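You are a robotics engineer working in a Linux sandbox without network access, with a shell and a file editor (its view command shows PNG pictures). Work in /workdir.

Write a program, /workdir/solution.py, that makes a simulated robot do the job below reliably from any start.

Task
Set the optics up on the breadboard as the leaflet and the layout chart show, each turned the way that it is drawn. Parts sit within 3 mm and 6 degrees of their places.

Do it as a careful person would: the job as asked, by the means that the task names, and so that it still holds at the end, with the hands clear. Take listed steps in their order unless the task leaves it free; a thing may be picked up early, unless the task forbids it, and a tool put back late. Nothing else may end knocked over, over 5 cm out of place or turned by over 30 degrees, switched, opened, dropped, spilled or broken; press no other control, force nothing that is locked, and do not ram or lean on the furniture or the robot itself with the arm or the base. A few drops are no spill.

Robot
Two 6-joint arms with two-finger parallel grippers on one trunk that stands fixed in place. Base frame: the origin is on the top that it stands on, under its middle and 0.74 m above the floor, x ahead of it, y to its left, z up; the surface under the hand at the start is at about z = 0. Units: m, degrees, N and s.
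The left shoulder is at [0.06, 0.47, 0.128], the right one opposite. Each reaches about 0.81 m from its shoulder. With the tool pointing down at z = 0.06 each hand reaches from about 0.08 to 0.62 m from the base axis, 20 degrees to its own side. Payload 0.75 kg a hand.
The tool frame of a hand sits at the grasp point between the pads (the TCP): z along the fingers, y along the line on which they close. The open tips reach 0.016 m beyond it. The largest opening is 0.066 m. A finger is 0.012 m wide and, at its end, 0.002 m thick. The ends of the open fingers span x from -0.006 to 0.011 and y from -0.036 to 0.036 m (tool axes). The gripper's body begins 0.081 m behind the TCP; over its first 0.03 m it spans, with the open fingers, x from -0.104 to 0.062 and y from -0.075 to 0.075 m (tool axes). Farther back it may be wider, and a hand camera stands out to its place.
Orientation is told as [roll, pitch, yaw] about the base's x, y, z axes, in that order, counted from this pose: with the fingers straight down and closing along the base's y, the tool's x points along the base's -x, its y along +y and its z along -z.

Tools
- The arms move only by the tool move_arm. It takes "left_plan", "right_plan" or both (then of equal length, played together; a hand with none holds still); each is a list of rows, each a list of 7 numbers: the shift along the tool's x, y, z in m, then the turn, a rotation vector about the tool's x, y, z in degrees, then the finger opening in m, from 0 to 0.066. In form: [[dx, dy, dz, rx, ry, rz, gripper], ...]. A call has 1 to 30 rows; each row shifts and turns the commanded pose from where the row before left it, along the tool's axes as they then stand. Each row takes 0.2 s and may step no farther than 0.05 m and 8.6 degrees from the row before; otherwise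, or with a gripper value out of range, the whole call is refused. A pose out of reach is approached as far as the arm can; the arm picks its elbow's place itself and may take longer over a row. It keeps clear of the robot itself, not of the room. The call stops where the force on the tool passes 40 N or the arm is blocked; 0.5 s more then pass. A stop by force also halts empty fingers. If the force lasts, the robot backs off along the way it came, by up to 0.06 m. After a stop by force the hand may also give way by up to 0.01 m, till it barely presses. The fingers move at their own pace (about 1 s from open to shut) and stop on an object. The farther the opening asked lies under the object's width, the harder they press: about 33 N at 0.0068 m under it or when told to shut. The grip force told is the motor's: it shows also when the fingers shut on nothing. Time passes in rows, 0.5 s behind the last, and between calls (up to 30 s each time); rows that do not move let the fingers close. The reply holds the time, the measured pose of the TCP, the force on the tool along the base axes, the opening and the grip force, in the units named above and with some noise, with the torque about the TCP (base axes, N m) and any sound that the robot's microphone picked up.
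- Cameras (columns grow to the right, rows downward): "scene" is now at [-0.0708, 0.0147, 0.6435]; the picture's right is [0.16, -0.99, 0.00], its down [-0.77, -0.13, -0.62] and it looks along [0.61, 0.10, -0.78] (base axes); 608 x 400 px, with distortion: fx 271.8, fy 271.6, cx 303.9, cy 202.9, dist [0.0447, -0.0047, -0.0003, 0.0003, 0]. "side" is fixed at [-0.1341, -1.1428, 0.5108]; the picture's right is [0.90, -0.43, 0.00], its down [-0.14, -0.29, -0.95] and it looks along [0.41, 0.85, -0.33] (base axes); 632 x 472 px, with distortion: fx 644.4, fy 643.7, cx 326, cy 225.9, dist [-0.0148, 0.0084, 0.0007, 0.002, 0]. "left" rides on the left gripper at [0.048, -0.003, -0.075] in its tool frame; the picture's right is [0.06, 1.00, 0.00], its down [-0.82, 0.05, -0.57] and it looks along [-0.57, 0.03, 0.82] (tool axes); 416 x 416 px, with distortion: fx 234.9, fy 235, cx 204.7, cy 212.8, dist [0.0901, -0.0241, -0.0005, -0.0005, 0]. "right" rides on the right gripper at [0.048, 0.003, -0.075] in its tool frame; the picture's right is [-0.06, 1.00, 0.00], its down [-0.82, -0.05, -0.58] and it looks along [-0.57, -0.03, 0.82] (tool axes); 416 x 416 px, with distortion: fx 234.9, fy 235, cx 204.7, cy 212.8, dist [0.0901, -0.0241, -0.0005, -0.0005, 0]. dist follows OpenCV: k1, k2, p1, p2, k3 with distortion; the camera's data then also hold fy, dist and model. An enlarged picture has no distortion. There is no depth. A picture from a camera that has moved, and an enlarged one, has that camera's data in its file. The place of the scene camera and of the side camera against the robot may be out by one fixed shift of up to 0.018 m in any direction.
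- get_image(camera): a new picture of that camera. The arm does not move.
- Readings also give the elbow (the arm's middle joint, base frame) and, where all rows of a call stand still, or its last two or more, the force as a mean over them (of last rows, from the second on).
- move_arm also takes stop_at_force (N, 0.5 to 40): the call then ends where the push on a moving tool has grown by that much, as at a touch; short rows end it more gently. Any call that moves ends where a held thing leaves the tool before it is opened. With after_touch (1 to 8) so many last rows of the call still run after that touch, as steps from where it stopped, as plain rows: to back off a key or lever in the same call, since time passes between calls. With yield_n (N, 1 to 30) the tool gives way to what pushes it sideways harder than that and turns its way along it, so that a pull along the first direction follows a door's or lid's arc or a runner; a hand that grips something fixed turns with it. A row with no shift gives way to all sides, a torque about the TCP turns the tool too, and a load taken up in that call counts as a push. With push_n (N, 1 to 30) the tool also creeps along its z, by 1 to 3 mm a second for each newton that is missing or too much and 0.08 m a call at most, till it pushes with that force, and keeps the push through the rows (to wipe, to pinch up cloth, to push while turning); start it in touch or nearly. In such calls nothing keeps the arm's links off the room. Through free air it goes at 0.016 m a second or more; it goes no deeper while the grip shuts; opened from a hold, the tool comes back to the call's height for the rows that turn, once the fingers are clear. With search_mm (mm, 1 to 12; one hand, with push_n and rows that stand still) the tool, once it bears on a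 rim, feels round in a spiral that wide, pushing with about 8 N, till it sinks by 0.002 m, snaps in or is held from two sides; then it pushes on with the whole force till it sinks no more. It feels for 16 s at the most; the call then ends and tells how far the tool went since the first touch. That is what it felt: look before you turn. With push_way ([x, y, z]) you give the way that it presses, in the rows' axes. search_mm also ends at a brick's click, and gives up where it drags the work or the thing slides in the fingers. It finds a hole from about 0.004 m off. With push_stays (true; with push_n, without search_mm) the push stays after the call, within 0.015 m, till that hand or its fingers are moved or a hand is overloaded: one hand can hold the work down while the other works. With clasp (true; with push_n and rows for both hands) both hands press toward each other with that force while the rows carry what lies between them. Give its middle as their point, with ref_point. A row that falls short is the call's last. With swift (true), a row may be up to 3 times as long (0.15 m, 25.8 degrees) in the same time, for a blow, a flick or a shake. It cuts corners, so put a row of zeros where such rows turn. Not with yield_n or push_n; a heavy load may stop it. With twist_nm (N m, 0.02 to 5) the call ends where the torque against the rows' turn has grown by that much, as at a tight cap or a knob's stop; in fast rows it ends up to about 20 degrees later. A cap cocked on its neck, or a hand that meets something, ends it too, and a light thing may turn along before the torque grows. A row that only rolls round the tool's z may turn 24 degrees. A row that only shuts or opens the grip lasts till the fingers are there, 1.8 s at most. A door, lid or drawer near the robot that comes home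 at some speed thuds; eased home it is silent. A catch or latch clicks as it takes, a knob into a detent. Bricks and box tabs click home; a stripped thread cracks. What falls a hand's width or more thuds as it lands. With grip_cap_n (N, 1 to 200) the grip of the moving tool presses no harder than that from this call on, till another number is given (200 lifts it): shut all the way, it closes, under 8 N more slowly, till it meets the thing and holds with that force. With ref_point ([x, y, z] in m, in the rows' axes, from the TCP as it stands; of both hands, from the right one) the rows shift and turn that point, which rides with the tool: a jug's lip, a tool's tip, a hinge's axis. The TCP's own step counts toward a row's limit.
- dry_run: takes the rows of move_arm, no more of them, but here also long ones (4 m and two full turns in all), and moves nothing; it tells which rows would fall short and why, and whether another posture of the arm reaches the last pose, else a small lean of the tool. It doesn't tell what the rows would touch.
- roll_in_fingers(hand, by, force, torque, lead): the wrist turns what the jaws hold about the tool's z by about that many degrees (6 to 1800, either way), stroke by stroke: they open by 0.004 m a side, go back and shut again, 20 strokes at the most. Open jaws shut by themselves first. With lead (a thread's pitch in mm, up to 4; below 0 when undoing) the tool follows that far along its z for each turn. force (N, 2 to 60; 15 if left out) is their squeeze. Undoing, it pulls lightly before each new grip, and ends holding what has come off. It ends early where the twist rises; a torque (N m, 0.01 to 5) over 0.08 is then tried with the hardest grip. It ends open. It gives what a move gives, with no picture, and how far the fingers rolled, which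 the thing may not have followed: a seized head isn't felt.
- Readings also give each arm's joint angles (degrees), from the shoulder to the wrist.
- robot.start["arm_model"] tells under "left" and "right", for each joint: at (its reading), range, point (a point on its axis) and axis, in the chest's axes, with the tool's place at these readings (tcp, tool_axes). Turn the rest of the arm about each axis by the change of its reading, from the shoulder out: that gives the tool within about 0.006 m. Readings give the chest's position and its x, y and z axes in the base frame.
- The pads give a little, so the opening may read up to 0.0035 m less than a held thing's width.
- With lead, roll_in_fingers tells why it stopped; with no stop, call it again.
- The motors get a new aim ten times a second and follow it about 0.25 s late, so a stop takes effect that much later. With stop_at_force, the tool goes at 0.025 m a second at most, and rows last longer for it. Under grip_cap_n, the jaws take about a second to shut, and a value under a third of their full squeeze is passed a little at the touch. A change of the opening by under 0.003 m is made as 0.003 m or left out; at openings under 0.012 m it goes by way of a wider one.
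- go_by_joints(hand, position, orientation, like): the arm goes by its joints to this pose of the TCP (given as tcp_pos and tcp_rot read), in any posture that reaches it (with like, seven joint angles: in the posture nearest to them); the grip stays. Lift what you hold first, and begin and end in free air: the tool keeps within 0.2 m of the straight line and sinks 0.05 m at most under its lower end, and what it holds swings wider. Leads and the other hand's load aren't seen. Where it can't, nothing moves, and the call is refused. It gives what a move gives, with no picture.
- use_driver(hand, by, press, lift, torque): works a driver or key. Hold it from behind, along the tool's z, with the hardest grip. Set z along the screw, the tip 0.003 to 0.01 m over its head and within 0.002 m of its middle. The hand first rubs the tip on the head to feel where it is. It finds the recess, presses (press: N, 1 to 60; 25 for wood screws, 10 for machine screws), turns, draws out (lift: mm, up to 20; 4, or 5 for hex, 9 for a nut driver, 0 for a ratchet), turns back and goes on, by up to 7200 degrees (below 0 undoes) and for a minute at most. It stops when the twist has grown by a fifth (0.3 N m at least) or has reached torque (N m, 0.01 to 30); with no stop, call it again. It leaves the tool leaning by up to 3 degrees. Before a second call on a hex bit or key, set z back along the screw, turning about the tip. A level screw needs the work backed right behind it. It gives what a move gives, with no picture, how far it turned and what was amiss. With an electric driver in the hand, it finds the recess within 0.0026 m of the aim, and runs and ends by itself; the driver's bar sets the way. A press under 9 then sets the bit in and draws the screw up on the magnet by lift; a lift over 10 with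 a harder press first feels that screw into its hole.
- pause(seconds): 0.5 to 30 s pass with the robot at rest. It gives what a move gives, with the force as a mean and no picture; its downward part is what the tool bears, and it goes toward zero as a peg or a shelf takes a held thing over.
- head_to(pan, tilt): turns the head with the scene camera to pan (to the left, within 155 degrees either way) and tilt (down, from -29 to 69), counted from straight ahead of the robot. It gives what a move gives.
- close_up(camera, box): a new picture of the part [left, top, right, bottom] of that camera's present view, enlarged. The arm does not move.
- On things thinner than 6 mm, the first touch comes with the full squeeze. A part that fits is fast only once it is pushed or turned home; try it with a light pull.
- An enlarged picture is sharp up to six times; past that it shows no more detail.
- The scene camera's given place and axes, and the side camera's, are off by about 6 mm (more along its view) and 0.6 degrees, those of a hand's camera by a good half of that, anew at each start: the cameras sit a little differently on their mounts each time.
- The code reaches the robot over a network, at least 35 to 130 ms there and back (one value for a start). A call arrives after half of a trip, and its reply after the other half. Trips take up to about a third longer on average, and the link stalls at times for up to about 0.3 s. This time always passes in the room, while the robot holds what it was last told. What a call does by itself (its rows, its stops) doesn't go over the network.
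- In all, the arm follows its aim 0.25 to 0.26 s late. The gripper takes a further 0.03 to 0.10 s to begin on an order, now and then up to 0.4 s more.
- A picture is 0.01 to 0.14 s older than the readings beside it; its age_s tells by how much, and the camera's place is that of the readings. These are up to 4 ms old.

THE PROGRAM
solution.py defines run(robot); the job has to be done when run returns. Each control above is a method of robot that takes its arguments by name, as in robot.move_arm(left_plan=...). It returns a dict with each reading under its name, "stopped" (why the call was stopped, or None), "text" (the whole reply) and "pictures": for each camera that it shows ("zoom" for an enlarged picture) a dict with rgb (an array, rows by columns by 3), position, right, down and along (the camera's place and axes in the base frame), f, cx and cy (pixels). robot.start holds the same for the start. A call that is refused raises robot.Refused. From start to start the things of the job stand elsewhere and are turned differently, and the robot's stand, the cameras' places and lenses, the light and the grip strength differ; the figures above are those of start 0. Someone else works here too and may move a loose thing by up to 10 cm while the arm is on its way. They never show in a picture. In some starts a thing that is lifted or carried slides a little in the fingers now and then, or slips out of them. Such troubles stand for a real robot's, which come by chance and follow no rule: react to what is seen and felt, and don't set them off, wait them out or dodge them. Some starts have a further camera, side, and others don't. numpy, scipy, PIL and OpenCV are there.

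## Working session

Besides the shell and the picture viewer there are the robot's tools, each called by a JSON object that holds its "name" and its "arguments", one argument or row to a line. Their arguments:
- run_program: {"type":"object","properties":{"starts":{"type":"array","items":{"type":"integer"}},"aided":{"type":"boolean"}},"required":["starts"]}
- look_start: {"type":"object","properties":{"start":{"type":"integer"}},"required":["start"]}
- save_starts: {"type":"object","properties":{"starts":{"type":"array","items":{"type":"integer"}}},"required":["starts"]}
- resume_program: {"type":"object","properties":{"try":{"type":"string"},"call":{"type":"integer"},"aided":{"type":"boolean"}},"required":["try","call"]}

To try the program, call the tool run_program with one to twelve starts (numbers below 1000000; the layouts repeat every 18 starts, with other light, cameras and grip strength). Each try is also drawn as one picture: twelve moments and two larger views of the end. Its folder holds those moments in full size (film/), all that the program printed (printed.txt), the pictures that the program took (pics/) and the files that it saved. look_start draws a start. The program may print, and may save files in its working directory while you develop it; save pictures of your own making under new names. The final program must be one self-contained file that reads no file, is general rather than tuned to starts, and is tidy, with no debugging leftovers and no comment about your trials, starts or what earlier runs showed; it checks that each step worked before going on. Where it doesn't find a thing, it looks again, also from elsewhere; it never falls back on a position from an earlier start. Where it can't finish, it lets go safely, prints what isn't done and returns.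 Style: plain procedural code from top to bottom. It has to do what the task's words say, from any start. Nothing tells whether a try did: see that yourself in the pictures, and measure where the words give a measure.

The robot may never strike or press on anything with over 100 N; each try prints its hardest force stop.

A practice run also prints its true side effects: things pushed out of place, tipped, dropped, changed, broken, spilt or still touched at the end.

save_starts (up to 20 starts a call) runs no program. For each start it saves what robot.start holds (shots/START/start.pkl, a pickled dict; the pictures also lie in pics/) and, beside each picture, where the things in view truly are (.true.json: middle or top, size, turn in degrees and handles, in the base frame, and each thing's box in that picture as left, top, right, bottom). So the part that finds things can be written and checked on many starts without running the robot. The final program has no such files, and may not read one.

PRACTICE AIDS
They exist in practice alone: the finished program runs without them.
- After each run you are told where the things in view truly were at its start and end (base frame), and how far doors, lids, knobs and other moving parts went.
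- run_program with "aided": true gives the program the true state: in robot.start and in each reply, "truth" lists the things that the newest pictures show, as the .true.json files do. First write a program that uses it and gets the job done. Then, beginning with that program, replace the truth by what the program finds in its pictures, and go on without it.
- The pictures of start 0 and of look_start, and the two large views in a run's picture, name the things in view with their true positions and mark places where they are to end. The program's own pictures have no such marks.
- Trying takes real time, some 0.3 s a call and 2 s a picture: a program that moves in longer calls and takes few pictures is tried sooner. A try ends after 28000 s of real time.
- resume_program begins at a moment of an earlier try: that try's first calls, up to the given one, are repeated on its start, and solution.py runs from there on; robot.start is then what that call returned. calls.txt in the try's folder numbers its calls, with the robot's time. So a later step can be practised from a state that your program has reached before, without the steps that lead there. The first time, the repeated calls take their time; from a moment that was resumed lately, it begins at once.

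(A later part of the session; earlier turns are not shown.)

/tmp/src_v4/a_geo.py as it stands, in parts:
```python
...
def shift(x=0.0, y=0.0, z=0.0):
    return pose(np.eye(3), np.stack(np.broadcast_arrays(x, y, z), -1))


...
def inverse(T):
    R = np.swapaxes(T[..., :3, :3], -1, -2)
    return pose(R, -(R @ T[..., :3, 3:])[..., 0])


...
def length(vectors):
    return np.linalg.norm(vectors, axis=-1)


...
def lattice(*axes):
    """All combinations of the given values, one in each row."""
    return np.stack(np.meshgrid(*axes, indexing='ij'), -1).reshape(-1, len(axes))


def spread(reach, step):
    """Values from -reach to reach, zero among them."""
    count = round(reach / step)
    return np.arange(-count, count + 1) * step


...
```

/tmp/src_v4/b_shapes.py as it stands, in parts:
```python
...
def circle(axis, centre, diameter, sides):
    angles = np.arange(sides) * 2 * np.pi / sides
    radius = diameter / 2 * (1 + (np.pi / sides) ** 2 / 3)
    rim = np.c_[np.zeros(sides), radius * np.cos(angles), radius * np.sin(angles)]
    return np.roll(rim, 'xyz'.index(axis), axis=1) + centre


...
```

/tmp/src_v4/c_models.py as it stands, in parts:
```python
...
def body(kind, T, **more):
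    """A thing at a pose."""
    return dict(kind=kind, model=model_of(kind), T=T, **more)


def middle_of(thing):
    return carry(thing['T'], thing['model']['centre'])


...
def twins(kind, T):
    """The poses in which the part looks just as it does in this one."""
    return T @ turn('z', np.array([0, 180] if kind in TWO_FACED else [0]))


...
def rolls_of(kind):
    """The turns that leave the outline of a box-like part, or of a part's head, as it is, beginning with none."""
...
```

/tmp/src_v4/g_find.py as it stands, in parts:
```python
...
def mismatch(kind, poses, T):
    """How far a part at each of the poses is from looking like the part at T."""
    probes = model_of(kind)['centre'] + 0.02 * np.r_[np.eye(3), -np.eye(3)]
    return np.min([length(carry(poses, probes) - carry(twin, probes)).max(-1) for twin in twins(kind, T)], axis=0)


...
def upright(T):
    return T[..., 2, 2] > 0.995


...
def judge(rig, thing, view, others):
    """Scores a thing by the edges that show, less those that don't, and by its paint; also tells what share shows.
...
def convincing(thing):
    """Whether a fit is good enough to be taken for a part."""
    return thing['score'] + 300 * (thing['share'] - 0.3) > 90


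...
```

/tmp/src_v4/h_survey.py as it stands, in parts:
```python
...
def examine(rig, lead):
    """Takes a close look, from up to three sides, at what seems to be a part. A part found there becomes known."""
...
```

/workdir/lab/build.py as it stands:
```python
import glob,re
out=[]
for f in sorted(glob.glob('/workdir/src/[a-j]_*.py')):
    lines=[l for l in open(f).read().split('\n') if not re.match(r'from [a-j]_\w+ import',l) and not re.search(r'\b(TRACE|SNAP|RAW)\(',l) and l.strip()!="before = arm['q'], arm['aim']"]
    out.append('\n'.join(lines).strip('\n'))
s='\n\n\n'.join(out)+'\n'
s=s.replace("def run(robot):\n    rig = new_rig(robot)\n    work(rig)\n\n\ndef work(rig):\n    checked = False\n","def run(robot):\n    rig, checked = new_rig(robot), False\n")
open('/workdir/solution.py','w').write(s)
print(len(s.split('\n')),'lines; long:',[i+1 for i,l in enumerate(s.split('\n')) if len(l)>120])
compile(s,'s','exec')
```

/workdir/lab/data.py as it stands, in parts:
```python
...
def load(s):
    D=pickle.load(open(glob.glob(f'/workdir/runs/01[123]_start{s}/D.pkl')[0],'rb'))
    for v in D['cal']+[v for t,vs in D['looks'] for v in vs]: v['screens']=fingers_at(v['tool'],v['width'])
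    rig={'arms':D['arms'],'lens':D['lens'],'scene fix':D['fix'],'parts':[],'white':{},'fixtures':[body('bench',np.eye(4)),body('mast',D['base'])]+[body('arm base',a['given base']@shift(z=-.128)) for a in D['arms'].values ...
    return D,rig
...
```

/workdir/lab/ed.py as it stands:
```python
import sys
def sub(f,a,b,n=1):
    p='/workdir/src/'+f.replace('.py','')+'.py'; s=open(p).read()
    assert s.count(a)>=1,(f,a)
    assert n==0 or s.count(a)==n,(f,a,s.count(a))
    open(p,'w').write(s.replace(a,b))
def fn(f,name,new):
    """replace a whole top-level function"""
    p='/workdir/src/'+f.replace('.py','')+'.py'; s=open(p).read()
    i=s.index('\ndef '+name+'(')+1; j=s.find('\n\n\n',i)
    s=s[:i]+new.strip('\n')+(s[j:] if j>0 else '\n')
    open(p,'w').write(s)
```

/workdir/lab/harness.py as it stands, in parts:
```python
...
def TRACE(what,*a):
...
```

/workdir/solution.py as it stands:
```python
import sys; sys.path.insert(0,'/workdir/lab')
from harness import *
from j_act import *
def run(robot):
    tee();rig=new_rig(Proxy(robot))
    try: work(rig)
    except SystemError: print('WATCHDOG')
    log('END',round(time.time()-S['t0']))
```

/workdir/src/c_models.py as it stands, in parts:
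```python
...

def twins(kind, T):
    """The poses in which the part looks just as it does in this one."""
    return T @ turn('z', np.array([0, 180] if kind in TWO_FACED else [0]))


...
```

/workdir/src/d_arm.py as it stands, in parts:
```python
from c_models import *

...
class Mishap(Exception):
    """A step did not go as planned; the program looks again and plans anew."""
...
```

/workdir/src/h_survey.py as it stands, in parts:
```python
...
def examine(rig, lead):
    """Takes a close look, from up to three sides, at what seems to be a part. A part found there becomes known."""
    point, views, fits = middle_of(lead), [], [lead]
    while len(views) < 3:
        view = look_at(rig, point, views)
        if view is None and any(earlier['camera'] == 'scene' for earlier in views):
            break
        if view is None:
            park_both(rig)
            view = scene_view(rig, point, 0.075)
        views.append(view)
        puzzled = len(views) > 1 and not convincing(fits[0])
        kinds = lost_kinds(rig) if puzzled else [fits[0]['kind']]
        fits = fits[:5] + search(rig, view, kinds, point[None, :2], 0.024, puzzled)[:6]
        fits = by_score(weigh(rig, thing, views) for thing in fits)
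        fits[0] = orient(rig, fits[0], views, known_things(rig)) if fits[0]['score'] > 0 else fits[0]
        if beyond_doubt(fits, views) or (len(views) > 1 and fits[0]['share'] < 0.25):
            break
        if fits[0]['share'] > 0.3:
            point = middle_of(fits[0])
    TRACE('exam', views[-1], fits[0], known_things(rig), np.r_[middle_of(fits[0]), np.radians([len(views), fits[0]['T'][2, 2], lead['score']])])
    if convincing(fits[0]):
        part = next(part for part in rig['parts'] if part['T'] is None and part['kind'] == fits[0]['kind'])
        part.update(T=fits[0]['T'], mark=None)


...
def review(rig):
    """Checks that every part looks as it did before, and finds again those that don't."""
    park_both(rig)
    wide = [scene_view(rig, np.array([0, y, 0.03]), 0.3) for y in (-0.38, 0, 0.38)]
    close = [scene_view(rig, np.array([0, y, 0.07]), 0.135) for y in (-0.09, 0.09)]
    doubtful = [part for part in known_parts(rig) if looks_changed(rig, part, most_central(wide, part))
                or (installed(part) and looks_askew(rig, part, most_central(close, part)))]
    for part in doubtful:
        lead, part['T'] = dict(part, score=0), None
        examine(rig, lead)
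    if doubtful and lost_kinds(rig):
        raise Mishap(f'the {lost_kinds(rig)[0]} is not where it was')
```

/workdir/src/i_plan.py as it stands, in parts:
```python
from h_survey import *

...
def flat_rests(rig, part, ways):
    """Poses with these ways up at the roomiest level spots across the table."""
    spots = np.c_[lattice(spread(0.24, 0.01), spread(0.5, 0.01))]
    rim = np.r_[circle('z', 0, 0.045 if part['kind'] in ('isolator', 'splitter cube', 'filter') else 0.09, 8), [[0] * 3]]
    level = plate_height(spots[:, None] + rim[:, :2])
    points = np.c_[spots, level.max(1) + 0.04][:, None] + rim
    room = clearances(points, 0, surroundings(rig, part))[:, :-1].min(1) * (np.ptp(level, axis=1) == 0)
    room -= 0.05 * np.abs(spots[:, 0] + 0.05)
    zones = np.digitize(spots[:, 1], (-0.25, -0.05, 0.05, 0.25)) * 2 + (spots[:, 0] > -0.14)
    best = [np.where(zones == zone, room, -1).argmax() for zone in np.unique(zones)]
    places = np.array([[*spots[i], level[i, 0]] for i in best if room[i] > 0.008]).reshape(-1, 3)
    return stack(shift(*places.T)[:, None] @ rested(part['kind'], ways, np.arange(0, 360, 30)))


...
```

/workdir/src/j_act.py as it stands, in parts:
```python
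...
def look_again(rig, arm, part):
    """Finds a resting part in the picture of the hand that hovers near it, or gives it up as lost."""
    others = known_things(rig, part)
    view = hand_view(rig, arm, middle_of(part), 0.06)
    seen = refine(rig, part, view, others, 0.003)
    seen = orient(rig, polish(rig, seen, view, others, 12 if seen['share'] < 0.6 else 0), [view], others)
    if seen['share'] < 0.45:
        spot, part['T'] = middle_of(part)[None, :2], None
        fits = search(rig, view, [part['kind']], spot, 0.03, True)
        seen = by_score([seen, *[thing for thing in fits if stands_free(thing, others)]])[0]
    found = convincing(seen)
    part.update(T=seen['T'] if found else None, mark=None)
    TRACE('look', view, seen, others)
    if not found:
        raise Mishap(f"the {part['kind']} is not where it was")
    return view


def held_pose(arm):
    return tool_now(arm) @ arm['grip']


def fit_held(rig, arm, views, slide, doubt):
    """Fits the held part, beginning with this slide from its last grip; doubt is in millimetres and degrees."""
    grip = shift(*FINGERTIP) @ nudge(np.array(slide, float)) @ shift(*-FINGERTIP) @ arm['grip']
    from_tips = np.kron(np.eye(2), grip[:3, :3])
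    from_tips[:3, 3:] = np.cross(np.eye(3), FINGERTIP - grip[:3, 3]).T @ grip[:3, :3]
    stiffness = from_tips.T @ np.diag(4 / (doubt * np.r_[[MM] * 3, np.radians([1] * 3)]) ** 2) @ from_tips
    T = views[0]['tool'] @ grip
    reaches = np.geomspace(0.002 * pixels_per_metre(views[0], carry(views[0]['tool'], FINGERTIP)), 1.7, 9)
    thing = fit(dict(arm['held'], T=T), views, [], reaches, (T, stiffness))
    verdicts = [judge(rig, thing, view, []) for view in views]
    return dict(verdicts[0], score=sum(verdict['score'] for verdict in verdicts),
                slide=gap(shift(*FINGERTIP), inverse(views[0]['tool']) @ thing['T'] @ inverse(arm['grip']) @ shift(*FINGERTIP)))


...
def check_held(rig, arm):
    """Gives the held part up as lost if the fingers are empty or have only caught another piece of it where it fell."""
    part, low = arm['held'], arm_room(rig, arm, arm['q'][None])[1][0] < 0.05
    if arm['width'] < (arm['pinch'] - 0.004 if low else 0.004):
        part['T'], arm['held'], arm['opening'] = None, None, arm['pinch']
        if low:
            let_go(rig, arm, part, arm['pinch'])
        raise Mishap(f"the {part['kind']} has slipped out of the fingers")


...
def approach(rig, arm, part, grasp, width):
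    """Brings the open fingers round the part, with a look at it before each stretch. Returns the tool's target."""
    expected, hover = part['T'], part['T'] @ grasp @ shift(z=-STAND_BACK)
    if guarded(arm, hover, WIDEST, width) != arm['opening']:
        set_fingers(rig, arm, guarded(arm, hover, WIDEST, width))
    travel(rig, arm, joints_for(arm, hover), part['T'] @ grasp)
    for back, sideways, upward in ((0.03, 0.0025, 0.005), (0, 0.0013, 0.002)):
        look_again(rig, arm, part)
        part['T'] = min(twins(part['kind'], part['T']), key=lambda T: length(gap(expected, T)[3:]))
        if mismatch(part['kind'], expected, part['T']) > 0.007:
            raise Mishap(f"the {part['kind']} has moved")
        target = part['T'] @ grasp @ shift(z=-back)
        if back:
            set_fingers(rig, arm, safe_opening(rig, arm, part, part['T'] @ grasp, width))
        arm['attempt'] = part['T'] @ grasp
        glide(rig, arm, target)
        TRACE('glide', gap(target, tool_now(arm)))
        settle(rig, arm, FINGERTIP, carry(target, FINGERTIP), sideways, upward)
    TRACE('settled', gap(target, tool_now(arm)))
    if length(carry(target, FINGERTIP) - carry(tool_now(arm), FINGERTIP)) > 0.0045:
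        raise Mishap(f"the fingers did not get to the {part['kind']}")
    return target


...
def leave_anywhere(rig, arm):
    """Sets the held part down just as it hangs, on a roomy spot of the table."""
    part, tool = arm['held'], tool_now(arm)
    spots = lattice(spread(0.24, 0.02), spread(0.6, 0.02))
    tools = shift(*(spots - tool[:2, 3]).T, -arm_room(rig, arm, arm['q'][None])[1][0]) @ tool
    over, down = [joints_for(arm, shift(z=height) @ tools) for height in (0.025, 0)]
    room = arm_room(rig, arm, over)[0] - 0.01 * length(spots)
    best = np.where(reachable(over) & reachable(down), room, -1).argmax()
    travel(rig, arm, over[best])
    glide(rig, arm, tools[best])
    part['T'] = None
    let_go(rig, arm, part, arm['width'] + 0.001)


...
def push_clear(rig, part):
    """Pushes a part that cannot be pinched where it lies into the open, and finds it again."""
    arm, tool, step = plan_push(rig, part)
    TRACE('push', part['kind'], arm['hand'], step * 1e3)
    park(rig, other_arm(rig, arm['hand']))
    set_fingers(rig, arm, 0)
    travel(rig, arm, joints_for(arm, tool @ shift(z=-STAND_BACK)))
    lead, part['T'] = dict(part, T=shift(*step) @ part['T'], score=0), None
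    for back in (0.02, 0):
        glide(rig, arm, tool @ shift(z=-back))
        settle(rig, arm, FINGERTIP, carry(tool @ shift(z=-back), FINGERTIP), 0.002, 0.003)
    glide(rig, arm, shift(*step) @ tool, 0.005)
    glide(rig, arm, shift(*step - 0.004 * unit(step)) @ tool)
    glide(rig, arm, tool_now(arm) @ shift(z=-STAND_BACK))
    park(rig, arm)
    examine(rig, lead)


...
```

```bash
cd /workdir; grep -n "'T'\] = \|'T'\], \|T=None\|T=.*None\|mark=None" src/[h-j]*.py; sed -n 140,149p src/g_find.py; cat > /tmp/e.py <<'E'
from ed import *
sub('c_models','''def twins(kind, T):
    """The poses in which the part looks just as it does in this one."""''','''def twins(kind, T):
    """The pose and, for a part that is the same at both ends, the pose turned about."""''')
fn('c_models','righted','''
def look_alikes(kind, T):
    """The poses in which a part looks just as it does in this one."""
    return T @ rolls_of(kind) if kind in FOUR_SIDED else twins(kind, T)


def righted(kind, T):
    """Of the poses in which a part looks the same, the one that is most nearly upright."""
    return max(look_alikes(kind, T), key=lambda alike: round(alike[2, 2], 6))


def lose(part, T):
    """Marks a part's place as unknown; T is where it was last."""
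    part.update(T=None, last=T)


def regain(part, T):
    """Gives a part the pose in which it is seen: of all that look alike, the one nearest to its last."""
    poses = look_alikes(part['kind'], T)
    part.update(T=poses[length(gap(part.get('last', T), poses)[:, 3:]).argmin()], mark=None)
''')
sub('g_find',"for twin in twins(kind, T)], axis=0)","for twin in look_alikes(kind, T)], 0)")
sub('h_survey',"""        part = next(part for part in rig['parts'] if part['T'] is None and part['kind'] == fits[0]['kind'])
        part.update(T=fits[0]['T'], mark=None)
""","""        lost = [part for part in rig['parts'] if part['T'] is None and part['kind'] == fits[0]['kind']]
        regain(lost[0], fits[0]['T'])
""")
sub('h_survey',"""        lead, part['T'] = dict(part, score=0), None
        examine(rig, lead)
""","""        lose(part, part['T'])
        examine(rig, body(part['kind'], part['last'], score=0))
""")
sub('i_plan',"""    part['T'] = None
    raise""","""    lose(part, part['T'])
    raise""")
sub('j_act',"""    if seen['share'] < 0.45:
        spot, part['T'] = middle_of(part)[None, :2], None
""","""    spot = middle_of(part)[None, :2]
    lose(part, part['T'])
    if seen['share'] < 0.45:
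""")
sub('j_act',"""    found = convincing(seen)
    part.update(T=seen['T'] if found else None, mark=None)
    TRACE('look', view, seen, others)
    if not found:
        raise Mishap(f"the {part['kind']} is not where it was")
""","""    TRACE('look', view, seen, others)
    if not convincing(seen):
        raise Mishap(f"the {part['kind']} is not where it was")
    regain(part, seen['T'])
""")
sub('j_act',"""        part['T'], arm['held'], arm['opening'] = None, None, arm['pinch']
""","""        lose(part, held_pose(arm))
        arm.update(held=None, opening=arm['pinch'])
""")
sub('j_act',"""        part['T'] = min(twins(part['kind'], part['T']), key=lambda T: length(gap(expected, T)[3:]))
""","")
sub('j_act',"""    part['T'] = None
    let_go""","""    lose(part, held_pose(arm))
    let_go""")
sub('j_act',"""    lead, part['T'] = dict(part, T=shift(*step) @ part['T'], score=0), None
""","""    lose(part, shift(*step) @ part['T'])
""")
sub('j_act',"""    examine(rig, lead)
""","""    examine(rig, body(part['kind'], part['last'], score=0))
""")
E
cd lab; PYTHONPATH=. python /tmp/e.py; cd ..; grep -n "^def body" -A4 src/*.py; sed -n 6,22p src/j_act.py; bash lab/l.sh 030_start8 | grep -n "isolator\|shield"; bash lab/l.sh 030_start15 | grep -n "isolator\|cell"
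```

```text
src/h_survey.py:13:    prior = near(thing['T'], 0.005, 0.7, 10, 0.003) if upright(thing['T']) else near(thing['T'], 0.006, 8, 10, 0.006)
src/h_survey.py:22:              and (thing['kind'] != best['kind'] or mismatch(best['kind'], thing['T'], best['T']) > 0.012)]
src/h_survey.py:51:        part.update(T=fits[0]['T'], mark=None)
src/h_survey.py:96:    points = carry(part['T'], skin['at'] + MM * ray)[skin['normal'] @ ray > 0.2]
src/h_survey.py:114:    TRACE('askew', part['kind'], gap(part['T'], seen['T']), round(seen['share'], 2), round(gain))
src/h_survey.py:126:        lead, part['T'] = dict(part, score=0), None
src/i_plan.py:209:        blockers[0] = crowding(rig, part, part['T'], tools, widths, costs[0])
src/i_plan.py:239:    crowding(rig, part, part['T'], tools, widths, costs)
src/i_plan.py:250:    later = dict(rig, parts=[*rig['parts'], body(goal['kind'], goal['T'], mark=None)])
src/i_plan.py:266:    points = carry(shift(z=0.002) @ part['T'], outline_of(part['kind']))
src/i_plan.py:282:    for target in carry(part['T'], targets) - (0, 0, 0.002):
src/i_plan.py:308:    part['T'] = None
src/j_act.py:13:        spot, part['T'] = middle_of(part)[None, :2], None
src/j_act.py:17:    part.update(T=seen['T'] if found else None, mark=None)
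src/j_act.py:54:    TRACE('grip', views, seen, [], gap(arm['grip'], inverse(views[0]['tool']) @ seen['T']), gap(seen['T'], slid['T']), round(slid['score'] - steady['score']))
src/j_act.py:56:        arm.update(grip=inverse(views[0]['tool']) @ seen['T'], clearest=max(seen['share'], 0.55))
src/j_act.py:66:    drift = carry(bench['T'], point) - point
src/j_act.py:75:        part['T'], arm['held'], arm['opening'] = None, None, arm['pinch']
src/j_act.py:111:    expected, hover = part['T'], part['T'] @ grasp @ shift(z=-STAND_BACK)
src/j_act.py:117:        part['T'] = min(twins(part['kind'], part['T']), key=lambda T: length(gap(expected, T)[3:]))
src/j_act.py:144:    arm.update(held=part, grip=shift(y=-off_centre) @ inverse(here) @ part['T'], goal=move['goal'],
src/j_act.py:146:    for step in way_out(part['kind'], part['T'], surroundings(rig, part)):
src/j_act.py:160:    measure_grip(rig, arm, [view, dict(afar, T=drift @ afar['T'], screens=screens)])
src/j_act.py:209:    part['T'] = (seen if seen['score'] > seated['score'] + 5 else seated)['T']
src/j_act.py:224:    part.update(T=T, mark=None)
src/j_act.py:245:    part['T'] = None
src/j_act.py:267:    lead, part['T'] = dict(part, T=shift(*step) @ part['T'], score=0), None
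src/j_act.py:293:            thing['T'] = shift(*error) @ thing['T']
src/j_act.py:294:    rig['parts'] = [body(goal['kind'], None, mark=None) for goal in GOALS]
    moved = eye_of(chart) + rays * ((middles - eye_of(chart)) / rays)[:, 2:]
    return scores, shift(*(moved - middles).T) @ poses


def mismatch(kind, poses, T):
    """How far a part at each of the poses is from looking like the part at T."""
    probes = model_of(kind)['centre'] + 0.02 * np.r_[np.eye(3), -np.eye(3)]
    return np.min([length(carry(poses, probes) - carry(twin, probes)).max(-1) for twin in twins(kind, T)], axis=0)


src/c_models.py:135:def body(kind, T, **more):
src/c_models.py-136-    """A thing at a pose."""
src/c_models.py-137-    return dict(kind=kind, model=model_of(kind), T=T, **more)
src/c_models.py-138-
src/c_models.py-139-
def look_again(rig, arm, part):
    """Finds a resting part in the picture of the hand that hovers near it, or gives it up as lost."""
    others = known_things(rig, part)
    view = hand_view(rig, arm, middle_of(part), 0.06)
    seen = refine(rig, part, view, others, 0.003)
    seen = orient(rig, polish(rig, seen, view, others, 12 if seen['share'] < 0.6 else 0), [view], others)
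    spot = middle_of(part)[None, :2]
    lose(part, part['T'])
    if seen['share'] < 0.45:
        fits = search(rig, view, [part['kind']], spot, 0.03, True)
        seen = by_score([seen, *[thing for thing in fits if stands_free(thing, others)]])[0]
    TRACE('look', view, seen, others)
    if not convincing(seen):
        raise Mishap(f"the {part['kind']} is not where it was")
    regain(part, seen['T'])
    return view

4:[259 357s] isolator right 4.2/2 w26 4>0 to [-220. -50. 0.] => [-0.4 1. -0.8 -0. -0. -0. ]
5:[296 376s] isolator left 2.2/1 w26 15>15 to [100. 100. 69.6]
8:[312 382s] PRINT Setback: the isolator has slipped out of the fingers.
9:[351 426s] isolator right 7.0/2 w26 15>15 to [-226.5 -61.3 13. ] up0.00
10:[373 442s] PRINT Setback: the isolator has slipped out of the fingers.
13:[499 510s] isolator left 3.3/1 w26 0>0 to [100. 100. 69.6]
16:[520 519s] PRINT Setback: the isolator has slipped out of the fingers.
17:[553 541s] isolator right 4.2/2 w26 0>0 to [-220. -50. 0.] => [-0.6 0.8 -0.7 -0. -0.1 -0. ]
18:[587 565s] isolator left 2.2/1 w26 15>15 to [100. 100. 69.6] => [-0.4 0.1 -0.3 0.2 -0.1 0.1]
40:[1444 1246s] shield left 2.1/1 w41 15>15 to [-55. -8. 67.8]
41:[1447 1253s] PRINT Setback: the shield is not where it was.
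42:[1479 1273s] shield left 2.1/1 w41 15>15 to [-55. -8. 67.8] => [-0.6 0.9 0.7 0.4 -0.1 -0.3]
4:[239 338s] isolator right 4.1/2 w26 0>0 to [-200. -50. 0.] => [ 0.7 0.3 -0. -0. -0. 0.1]
5:[274 360s] isolator left 2.1/1 w26 15>15 to [100. 100. 69.6]
6:[277 363s] PRINT Setback: the isolator is not where it was.
7:[309 382s] isolator left 2.1/1 w26 1>0 to [100. 100. 69.6] => [-0.3 -0. -0.2 0. 0. 0.1]
26:[966 1012s] vapour cell right 2.2/1 w25 0>0 to [-55. -8. 68.7]
29:[981 1018s] PRINT Setback: the vapour cell has slipped out of the fingers.
30:[1017 1051s] vapour cell right 2.2/1 w25 0>0 to [-55. -8. 68.7]
33:[1032 1056s] PRINT Setback: the vapour cell has slipped out of the fingers.
36:[1159 1125s] vapour cell right 2.2/1 w25 0>0 to [-55. -8. 68.7] => [ 0. 0.1 0. 0.1 -0.2 -0.1]
```

```bash
cd /workdir; python lab/build.py; awk 'length>120{print NR": "$0}' solution.py; python -m pyflakes solution.py 2>&1 | head; sed -n 1,40p solution.py
```

```text
2419 lines; long: [651, 1473, 1508, 1878, 2111]
651:     """Brings a point of the tool to the target: the shoulder sets the height, the wrist, which sticks least, the rest."""
1473:     """Scores a resting part in views that may disagree slightly; one that has tipped over needs more to speak for it."""
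1508:     scores = [sum(judge(rig, other, view, others)['score'] for view in views) - 4 * other['T'][2, 2] for other in rolled]
1878:     rim = np.r_[circle('z', 0, 0.045 if part['kind'] in ('isolator', 'splitter cube', 'filter') else 0.09, 8), [[0] * 3]]
2111:                 slide=gap(shift(*FINGERTIP), inverse(views[0]['tool']) @ thing['T'] @ inverse(arm['grip']) @ shift(*FINGERTIP)))
python3.13: No module named pyflakes
"""Sets the optics up on the breadboard, step by step as the leaflet shows.

The program carries shape models of the bench and of the parts. It fits them to the camera pictures, plans
collision-free pick-and-place moves among them, and checks every move by sight.

Lengths are in metres, except in the model tables, which are in millimetres. Poses are 4 x 4 matrices in the
frame of the breadboard: the origin is on the table under its middle, x points away from the robot, y to the left.
"""
import re
from collections import Counter
from functools import lru_cache

import cv2
import numpy as np
from scipy import ndimage
from scipy.optimize import least_squares
from scipy.sparse.csgraph import dijkstra
from scipy.spatial import ConvexHull
from scipy.spatial.distance import cdist
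from scipy.spatial.transform import Rotation

MM = 0.001


# ---------------------------------------------------------------------------------------------------- poses

def pose(rotation, place=(0, 0, 0)):
    """A pose, or a stack of poses, from rotation matrices and places."""
    T = np.zeros(np.broadcast_shapes(np.shape(rotation)[:-2], np.shape(place)[:-1]) + (4, 4))
    T[..., :3, :3], T[..., :3, 3], T[..., 3, 3] = rotation, place, 1
    return T


def shift(x=0.0, y=0.0, z=0.0):
    return pose(np.eye(3), np.stack(np.broadcast_arrays(x, y, z), -1))


def spin(axis, radians):
    """Rotation matrices about the axis 'x', 'y' or 'z'."""
    k = 'xyz'.index(axis)
```

```bash
cd /workdir; cat > /tmp/e.py <<'E'
from ed import *
sub('d_arm','"""Brings a point of the tool to the target: the shoulder sets the height, the wrist, which sticks least, the rest."""','"""Brings a point of the tool to the target: the shoulder sets the height, the finer wrist does the rest."""')
sub('g_find','"""Scores a resting part in views that may disagree slightly; one that has tipped over needs more to speak for it."""','"""Scores a resting part in views that may disagree slightly; one that has tipped over needs more proof."""')
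sub('g_find',"""    scores = [sum(judge(rig, other, view, others)['score'] for view in views) - 4 * other['T'][2, 2] for other in rolled]
""","""    scores = [sum(judge(rig, other, view, others)['score'] for view in views) - 4 * other['T'][2, 2]
              for other in rolled]
""")
sub('i_plan',"""    rim = np.r_[circle('z', 0, 0.045 if part['kind'] in ('isolator', 'splitter cube', 'filter') else 0.09, 8), [[0] * 3]]
""","""    compact = part['kind'] in ('isolator', 'splitter cube', 'filter')
    rim = np.r_[circle('z', 0, 0.045 if compact else 0.09, 8), [[0, 0, 0]]]
""")
sub('i_plan',"""    spots = np.c_[lattice(spread(0.24, 0.01), spread(0.5, 0.01))]
""","""    spots = lattice(spread(0.24, 0.01), spread(0.5, 0.01))
""")
sub('j_act',"""    return dict(verdicts[0], score=sum(verdict['score'] for verdict in verdicts),
                slide=gap(shift(*FINGERTIP), inverse(views[0]['tool']) @ thing['T'] @ inverse(arm['grip']) @ shift(*FINGERTIP)))
""","""    moved = inverse(views[0]['tool']) @ thing['T'] @ inverse(arm['grip'])
    return dict(verdicts[0], score=sum(verdict['score'] for verdict in verdicts),
                slide=gap(shift(*FINGERTIP), moved @ shift(*FINGERTIP)))
""")
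E
cd lab; PYTHONPATH=. python /tmp/e.py; cd ..; python lab/build.py; cp solution.py lab/solution_v2.py
```

```text
2422 lines; long: []
```

{"name": "run_program", "arguments": {
  "starts": [124,108,109,110,114,116]
}}

```text
start 124: the program ran to its end; ended at 1540 s after 1154 calls; force stops 0; side effects: none; picture: runs/031_start124/film.png
truly, at the start (base frame, m): fibre collimator middle [0.311, -0.337, 0.039], turned -1.0 degrees; half-wave plate middle [0.34, 0.317, 0.041], turned 105.0 degrees; brass iris middle [0.279, -0.274, 0.045], turned 170.0 degrees; silver mirror middle [0.369, 0.407, 0.024], turned 109.0 degrees; silver mirror middle [0.294, -0.478, 0.019], turned 21.0 degrees; silver mirror middle [0.484, 0.459, 0.019], turned 46.0 degrees; quarter-wave plate middle [0.433, -0.025, 0.053], turned 89.0 degrees; focusing lens middle [0.241, 0.587, 0.041], turned -124.0 degrees; red photodiode middle [0.444, 0.08, 0.059], turned 2.0 degrees; beam dump middle [0.464, -0.402, 0.039], turned -142.0 degrees; optical isolator middle [0.058, -0.246, 0.013], turned 137.0 degrees; splitter cube middle [0.11, 0.621, 0.015], turned -93.0 degrees; vapour cell middle [0.056, -0.111, 0.014], turned 11.0 degrees; magnetic shield middle [0.358, 0.561, 0.017], turned 54.0 degrees; filter block middle [0.055, -0.338, 0.018], turned -43.0 degrees; layout chart middle [0.608, -0.133, 0.133], turned -88.0 degrees
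truly, at the end (base frame, m): fibre collimator middle [0.41, 0.269, 0.06], turned 0.0 degrees; half-wave plate middle [0.41, 0.13, 0.061], turned 179.0 degrees; brass iris middle [0.41, 0.06, 0.065], turned 2.0 degrees; silver mirror middle [0.255, 0.282, 0.062], turned 0.0 degrees; silver mirror middle [0.416, -0.075, 0.062], turned -135.0 degrees; silver mirror middle [0.249, -0.075, 0.062], turned 135.0 degrees; quarter-wave plate middle [0.255, 0.174, 0.061], turned 0.0 degrees; focusing lens middle [0.31, 0.0, 0.061], turned -90.0 degrees; red photodiode middle [0.362, 0.0, 0.067], turned -91.0 degrees; beam dump middle [0.199, 0.0, 0.06], turned 90.0 degrees; optical isolator middle [0.41, 0.2, 0.083], turned -90.0 degrees; splitter cube middle [0.255, 0.0, 0.083], turned -91.0 degrees; vapour cell middle [0.255, 0.092, 0.083], turned -90.0 degrees; magnetic shield middle [0.256, 0.092, 0.085], turned -90.0 degrees; filter block middle [0.255, 0.224, 0.083], turned -180.0 degrees; leaflet middle [0.605, 0.346, 0.133], turned -91.0 degrees
Setback: the filter does not go in.
All parts are set up as the chart shows.

start 108: the program ran to its end; ended at 1365 s after 1034 calls; force stops 0; side effects: none; picture: runs/031_start108/film.png
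truly, at the start (base frame, m): fibre collimator middle [0.379, -0.032, 0.052], turned -23.0 degrees; half-wave plate middle [0.205, 0.525, 0.041], turned -62.0 degrees; brass iris middle [0.353, 0.075, 0.057], turned -178.0 degrees; silver mirror middle [0.426, 0.281, 0.017], turned -103.0 degrees; silver mirror middle [0.285, -0.157, 0.026], turned 1.0 degrees; silver mirror middle [0.269, 0.277, 0.017], turned -84.0 degrees; quarter-wave plate middle [0.329, -0.303, 0.049], turned 116.0 degrees; focusing lens middle [0.486, 0.1, 0.053], turned 65.0 degrees; red photodiode middle [0.176, 0.095, 0.047], turned 114.0 degrees; beam dump middle [0.496, -0.196, 0.039], turned 98.0 degrees; optical isolator middle [0.263, -0.36, 0.013], turned 167.0 degrees; splitter cube middle [0.279, 0.492, 0.015], turned 65.0 degrees; vapour cell middle [0.485, -0.389, 0.014], turned 71.0 degrees; magnetic shield middle [0.408, 0.504, 0.017], turned -114.0 degrees; filter block middle [0.531, -0.268, 0.018], turned 66.0 degrees; leaflet middle [0.649, 0.313, 0.133], turned -86.0 degrees
truly, at the end (base frame, m): fibre collimator middle [0.46, 0.219, 0.06], turned 0.0 degrees; half-wave plate middle [0.46, 0.08, 0.061], turned -1.0 degrees; brass iris middle [0.46, 0.01, 0.065], turned 180.0 degrees; silver mirror middle [0.305, 0.233, 0.062], turned 0.0 degrees; silver mirror middle [0.465, -0.125, 0.062], turned -135.0 degrees; silver mirror middle [0.3, -0.126, 0.062], turned 135.0 degrees; quarter-wave plate middle [0.305, 0.124, 0.061], turned 179.0 degrees; focusing lens middle [0.36, -0.05, 0.061], turned -90.0 degrees; red photodiode middle [0.412, -0.049, 0.067], turned -90.0 degrees; beam dump middle [0.249, -0.05, 0.06], turned 90.0 degrees; optical isolator middle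 [0.46, 0.151, 0.083], turned -90.0 degrees; splitter cube middle [0.305, -0.05, 0.083], turned -90.0 degrees; vapour cell middle [0.305, 0.042, 0.083], turned -90.0 degrees; magnetic shield middle [0.306, 0.041, 0.085], turned 90.0 degrees; filter block middle [0.305, 0.174, 0.083], turned 0.0 degrees
All parts are set up as the chart shows.

start 109: the program ran to its end; ended at 1406 s after 1143 calls; force stops 0; side effects: none; picture: runs/031_start109/film.png
truly, at the start (base frame, m): fibre collimator middle [0.179, -0.188, 0.039], turned -129.0 degrees; half-wave plate middle [0.368, 0.291, 0.049], turned -112.0 degrees; brass iris middle [0.347, -0.333, 0.017], turned -43.0 degrees; silver mirror middle [0.228, 0.274, 0.018], turned 66.0 degrees; silver mirror middle [0.495, -0.16, 0.029], turned -20.0 degrees; silver mirror middle [0.339, 0.18, 0.017], turned -95.0 degrees; quarter-wave plate middle [0.252, -0.196, 0.053], turned 125.0 degrees; focusing lens middle [0.495, -0.014, 0.053], turned 63.0 degrees; red photodiode middle [0.204, 0.384, 0.047], turned -84.0 degrees; beam dump middle [0.2, -0.088, 0.039], turned -100.0 degrees; optical isolator middle [0.493, -0.433, 0.013], turned -34.0 degrees; splitter cube middle [0.175, 0.076, 0.015], turned -33.0 degrees; vapour cell middle [0.175, -0.287, 0.014], turned 176.0 degrees; magnetic shield middle [0.525, 0.36, 0.017], turned 91.0 degrees; filter block middle [0.165, -0.353, 0.018], turned -136.0 degrees; layout chart middle [0.641, -0.299, 0.133], turned -90.0 degrees
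truly, at the end (base frame, m): fibre collimator middle [0.46, 0.119, 0.06], turned 0.0 degrees; half-wave plate middle [0.46, -0.019, 0.061], turned -179.0 degrees; brass iris middle [0.46, -0.09, 0.065], turned 1.0 degrees; silver mirror middle [0.3, -0.225, 0.062], turned 135.0 degrees; silver mirror middle [0.465, -0.226, 0.062], turned -135.0 degrees; silver mirror middle [0.305, 0.133, 0.062], turned 0.0 degrees; quarter-wave plate middle [0.305, 0.024, 0.061], turned 179.0 degrees; focusing lens middle [0.36, -0.149, 0.061], turned 91.0 degrees; red photodiode middle [0.412, -0.15, 0.067], turned -90.0 degrees; beam dump middle [0.249, -0.15, 0.06], turned 90.0 degrees; optical isolator middle [0.46, 0.05, 0.083], turned -90.0 degrees; splitter cube middle [0.305, -0.15, 0.083], turned -90.0 degrees; vapour cell middle [0.305, -0.058, 0.083], turned 90.0 degrees; magnetic shield middle [0.305, -0.057, 0.085], turned 90.0 degrees; filter block middle [0.305, 0.074, 0.083], turned -1.0 degrees
All parts are set up as the chart shows.

start 110: the program ran to its end; ended at 1487 s after 1073 calls; force stops 0; side effects: none; picture: runs/031_start110/film.png
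truly, at the start (base frame, m): fibre collimator middle [0.187, -0.205, 0.039], turned 5.0 degrees; half-wave plate middle [0.193, 0.422, 0.014], turned 78.0 degrees; brass iris middle [0.496, -0.246, 0.045], turned -36.0 degrees; silver mirror middle [0.215, 0.5, 0.019], turned -32.0 degrees; silver mirror middle [0.362, -0.206, 0.022], turned 44.0 degrees; silver mirror middle [0.37, 0.275, 0.017], turned -94.0 degrees; quarter-wave plate middle [0.436, -0.127, 0.053], turned 123.0 degrees; focusing lens middle [0.172, 0.203, 0.041], turned 54.0 degrees; red photodiode middle [0.307, 0.458, 0.047], turned 46.0 degrees; beam dump middle [0.108, 0.082, 0.013], turned 172.0 degrees; optical isolator middle [0.359, -0.375, 0.013], turned -30.0 degrees; splitter cube middle [0.283, 0.596, 0.015], turned -66.0 degrees; vapour cell middle [0.425, -0.486, 0.014], turned 103.0 degrees; magnetic shield middle [0.087, 0.238, 0.017], turned 179.0 degrees; filter block middle [0.191, -0.365, 0.018], turned -139.0 degrees; layout chart middle [0.639, -0.27, 0.133], turned -88.0 degrees
truly, at the end (base frame, m): fibre collimator middle [0.46, 0.219, 0.06], turned 0.0 degrees; half-wave plate middle [0.46, 0.08, 0.061], turned 0.0 degrees; brass iris middle [0.46, 0.01, 0.065], turned -1.0 degrees; silver mirror middle [0.305, 0.233, 0.062], turned 0.0 degrees; silver mirror middle [0.299, -0.126, 0.062], turned 135.0 degrees; silver mirror middle [0.466, -0.125, 0.062], turned -135.0 degrees; quarter-wave plate middle [0.305, 0.124, 0.061], turned 179.0 degrees; focusing lens middle [0.36, -0.05, 0.061], turned -90.0 degrees; red photodiode middle [0.412, -0.05, 0.067], turned -90.0 degrees; beam dump middle [0.249, -0.05, 0.06], turned 90.0 degrees; optical isolator middle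 [0.46, 0.15, 0.083], turned -90.0 degrees; splitter cube middle [0.305, -0.05, 0.083], turned 90.0 degrees; vapour cell middle [0.305, 0.042, 0.083], turned -90.0 degrees; magnetic shield middle [0.305, 0.042, 0.085], turned 90.0 degrees; filter block middle [0.305, 0.174, 0.083], turned 180.0 degrees; leaflet middle [0.609, 0.377, 0.133], turned -79.0 degrees
Setback: there is no way to move the mirror.
All parts are set up as the chart shows.

start 114: the program ran to its end; ended at 1313 s after 1050 calls; force stops 0; side effects: none; picture: runs/031_start114/film.png
truly, at the start (base frame, m): fibre collimator middle [0.531, -0.142, 0.039], turned -80.0 degrees; half-wave plate middle [0.234, 0.243, 0.053], turned 145.0 degrees; brass iris middle [0.53, -0.06, 0.045], turned 15.0 degrees; silver mirror middle [0.224, 0.4, 0.019], turned -7.0 degrees; silver mirror middle [0.204, -0.136, 0.019], turned -179.0 degrees; silver mirror middle [0.523, 0.218, 0.012], turned -154.0 degrees; quarter-wave plate middle [0.418, -0.058, 0.053], turned 173.0 degrees; focusing lens middle [0.421, 0.401, 0.049], turned -85.0 degrees; red photodiode middle [0.2, 0.35, 0.047], turned 135.0 degrees; beam dump middle [0.381, -0.334, 0.039], turned -145.0 degrees; optical isolator middle [0.457, -0.335, 0.013], turned 33.0 degrees; vapour cell middle [0.121, -0.226, 0.014], turned -63.0 degrees; magnetic shield middle [0.401, 0.545, 0.017], turned -4.0 degrees; filter block middle [0.341, -0.393, 0.018], turned -79.0 degrees; layout chart middle [0.669, -0.125, 0.133], turned -90.0 degrees
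truly, at the end (base frame, m): fibre collimator middle [0.46, 0.269, 0.06], turned 0.0 degrees; half-wave plate middle [0.46, 0.13, 0.061], turned -178.0 degrees; brass iris middle [0.46, 0.06, 0.065], turned -1.0 degrees; silver mirror middle [0.466, -0.075, 0.062], turned -135.0 degrees; silver mirror middle [0.299, -0.076, 0.062], turned 136.0 degrees; silver mirror middle [0.305, 0.282, 0.062], turned 0.0 degrees; quarter-wave plate middle [0.305, 0.174, 0.061], turned 180.0 degrees; focusing lens middle [0.36, 0.0, 0.061], turned 90.0 degrees; red photodiode middle [0.411, 0.0, 0.067], turned -90.0 degrees; beam dump middle [0.249, 0.0, 0.06], turned 90.0 degrees; optical isolator middle [0.46, 0.2, 0.083], turned -90.0 degrees; splitter cube middle [0.305, 0.0, 0.083], turned -89.0 degrees; vapour cell middle [0.305, 0.092, 0.083], turned -90.0 degrees; magnetic shield middle [0.305, 0.092, 0.085], turned -90.0 degrees; filter block middle [0.305, 0.224, 0.083], turned 0.0 degrees; leaflet middle [0.643, 0.332, 0.133], turned -88.0 degrees
Setback: the vapour cell is not where it was.
All parts are set up as the chart shows.

start 116: the program ran to its end; ended at 1502 s after 1119 calls; force stops 0; side effects: none; picture: runs/031_start116/film.png
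truly, at the start (base frame, m): fibre collimator middle [0.5, -0.483, 0.039], turned 111.0 degrees; half-wave plate middle [0.521, 0.152, 0.041], turned -36.0 degrees; brass iris middle [0.23, -0.15, 0.057], turned -47.0 degrees; silver mirror middle [0.498, 0.283, 0.016], turned 173.0 degrees; silver mirror middle [0.531, -0.137, 0.017], turned -162.0 degrees; silver mirror middle [0.368, 0.028, 0.029], turned -135.0 degrees; quarter-wave plate middle [0.197, -0.435, 0.041], turned -29.0 degrees; focusing lens middle [0.319, 0.197, 0.053], turned 14.0 degrees; red photodiode middle [0.408, 0.406, 0.047], turned 68.0 degrees; beam dump middle [0.457, -0.121, 0.052], turned -163.0 degrees; optical isolator middle [0.358, -0.448, 0.013], turned 139.0 degrees; splitter cube middle [0.464, 0.474, 0.015], turned -117.0 degrees; vapour cell middle [0.523, -0.379, 0.014], turned 65.0 degrees; magnetic shield middle [0.325, 0.468, 0.017], turned -48.0 degrees; filter block middle [0.264, -0.418, 0.018], turned -97.0 degrees; layout chart middle [0.669, -0.225, 0.133], turned -90.0 degrees
truly, at the end (base frame, m): fibre collimator middle [0.46, 0.169, 0.06], turned 0.0 degrees; half-wave plate middle [0.46, 0.03, 0.061], turned 0.0 degrees; brass iris middle [0.46, -0.04, 0.065], turned 0.0 degrees; silver mirror middle [0.465, -0.176, 0.062], turned -135.0 degrees; silver mirror middle [0.305, 0.183, 0.062], turned 0.0 degrees; silver mirror middle [0.3, -0.176, 0.062], turned 135.0 degrees; quarter-wave plate middle [0.305, 0.074, 0.061], turned 178.0 degrees; focusing lens middle [0.36, -0.1, 0.061], turned 91.0 degrees; red photodiode middle [0.412, -0.1, 0.067], turned -90.0 degrees; beam dump middle [0.25, -0.1, 0.06], turned 90.0 degrees; optical isolator middle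 [0.46, 0.1, 0.083], turned -90.0 degrees; splitter cube middle [0.305, -0.1, 0.083], turned 90.0 degrees; vapour cell middle [0.305, -0.008, 0.083], turned -90.0 degrees; magnetic shield middle [0.306, -0.008, 0.085], turned -90.0 degrees; filter block middle [0.305, 0.124, 0.083], turned 180.0 degrees
All parts are set up as the chart shows.
```

View /workdir/runs/031_start110/film.png

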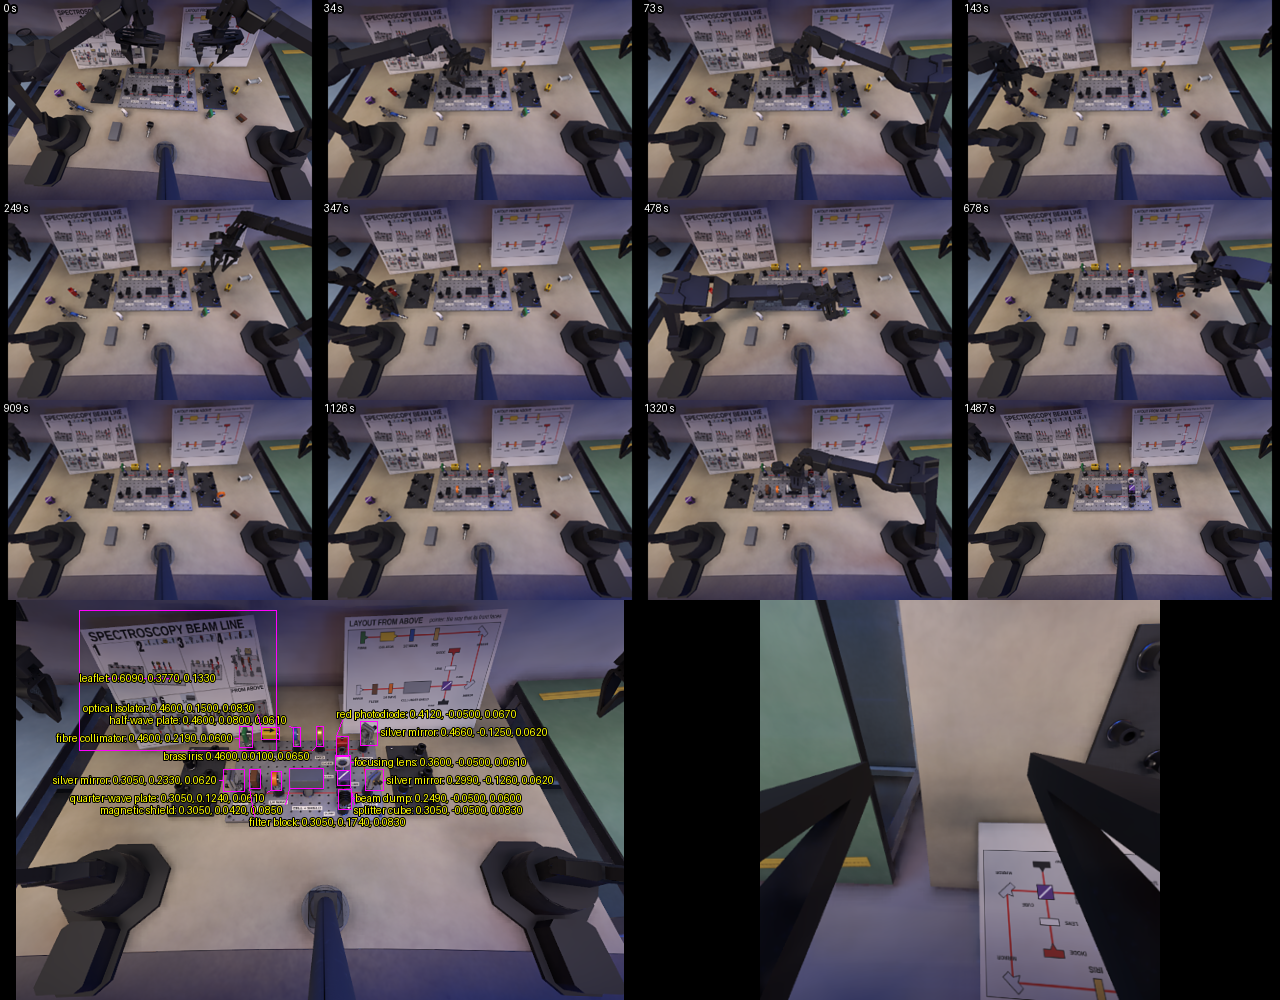

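```bash
cd /workdir; ls shots | head -30; python - <<'E'
import json,glob
for s in range(18):
    seen={}
    for f in glob.glob(f'/workdir/shots/{s}/pics/*.true.json'):
        d=json.load(open(f)); d=d if isinstance(d,list) else d.get('things',d)
        for t in d:
            if isinstance(t,dict) and ('leaf' in t.get('name','') or 'chart' in t.get('name','')): seen[t['name']]={k:v for k,v in t.items() if k not in('name','box')}
    print(s,seen)
E
```

```text
0
1
10
11
12
13
14
15
16
17
2
3
4
5
6
7
8
9
0 {'layout chart': {'centre': [0.669, -0.175, 0.133], 'size': [0.42, 0.193, 0.265], 'yaw': -90.0, 'tilt': 0, 'foot_top_z': [0.0, 0.265]}}
1 {'layout chart': {'centre': [0.641, -0.299, 0.133], 'size': [0.42, 0.193, 0.265], 'yaw': -90.0, 'tilt': 0, 'foot_top_z': [0.0, 0.265]}}
2 {'layout chart': {'centre': [0.639, -0.27, 0.133], 'size': [0.42, 0.193, 0.265], 'yaw': -88.0, 'tilt': 0, 'foot_top_z': [0.0, 0.265]}}
3 {'leaflet': {'centre': [0.614, 0.268, 0.133], 'size': [0.42, 0.193, 0.265], 'yaw': -90.0, 'tilt': 0, 'foot_top_z': [0.0, 0.265]}}
4 {'leaflet': {'centre': [0.633, 0.308, 0.133], 'size': [0.42, 0.193, 0.265], 'yaw': -92.0, 'tilt': 0, 'foot_top_z': [0.0, 0.265]}}
5 {'leaflet': {'centre': [0.618, 0.278, 0.133], 'size': [0.42, 0.193, 0.265], 'yaw': -88.0, 'tilt': 0, 'foot_top_z': [0.0, 0.265]}}
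6 {'layout chart': {'centre': [0.669, -0.125, 0.133], 'size': [0.42, 0.193, 0.265], 'yaw': -90.0, 'tilt': 0, 'foot_top_z': [0.0, 0.265]}}
7 {'leaflet': {'centre': [0.659, 0.283, 0.133], 'size': [0.42, 0.193, 0.265], 'yaw': -90.0, 'tilt': 0, 'foot_top_z': [0.0, 0.265]}}
8 {'layout chart': {'centre': [0.669, -0.225, 0.133], 'size': [0.42, 0.193, 0.265], 'yaw': -90.0, 'tilt': 0, 'foot_top_z': [0.0, 0.265]}}
9 {'layout chart': {'centre': [0.669, -0.275, 0.133], 'size': [0.42, 0.193, 0.265], 'yaw': -90.0, 'tilt': 0, 'foot_top_z': [0.0, 0.265]}}
10 {'leaflet': {'centre': [0.521, 0.362, 0.133], 'size': [0.42, 0.193, 0.265], 'yaw': -81.0, 'tilt': 0, 'foot_top_z': [0.0, 0.265]}}
11 {'layout chart': {'centre': [0.671, -0.275, 0.133], 'size': [0.42, 0.193, 0.265], 'yaw': -90.0, 'tilt': 0, 'foot_top_z': [0.0, 0.265]}}
12 {'leaflet': {'centre': [0.644, 0.296, 0.133], 'size': [0.42, 0.193, 0.265], 'yaw': -85.0, 'tilt': 0, 'foot_top_z': [0.0, 0.265]}}
13 {'layout chart': {'centre': [0.569, -0.125, 0.133], 'size': [0.42, 0.193, 0.265], 'yaw': -90.0, 'tilt': 0, 'foot_top_z': [0.0, 0.265]}}
14 {'leaflet': {'centre': [0.669, 0.275, 0.133], 'size': [0.42, 0.193, 0.265], 'yaw': -90.0, 'tilt': 0, 'foot_top_z': [0.0, 0.265]}}
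15 {'layout chart': {'centre': [0.616, -0.24, 0.133], 'size': [0.42, 0.193, 0.265], 'yaw': -90.0, 'tilt': 0, 'foot_top_z': [0.0, 0.265]}}
16 {'layout chart': {'centre': [0.608, -0.133, 0.133], 'size': [0.42, 0.193, 0.265], 'yaw': -88.0, 'tilt': 0, 'foot_top_z': [0.0, 0.265]}}
17 {'leaflet': {'centre': [0.658, 0.262, 0.133], 'size': [0.42, 0.193, 0.265], 'yaw': -89.0, 'tilt': 0, 'foot_top_z': [0.0, 0.265]}}
```

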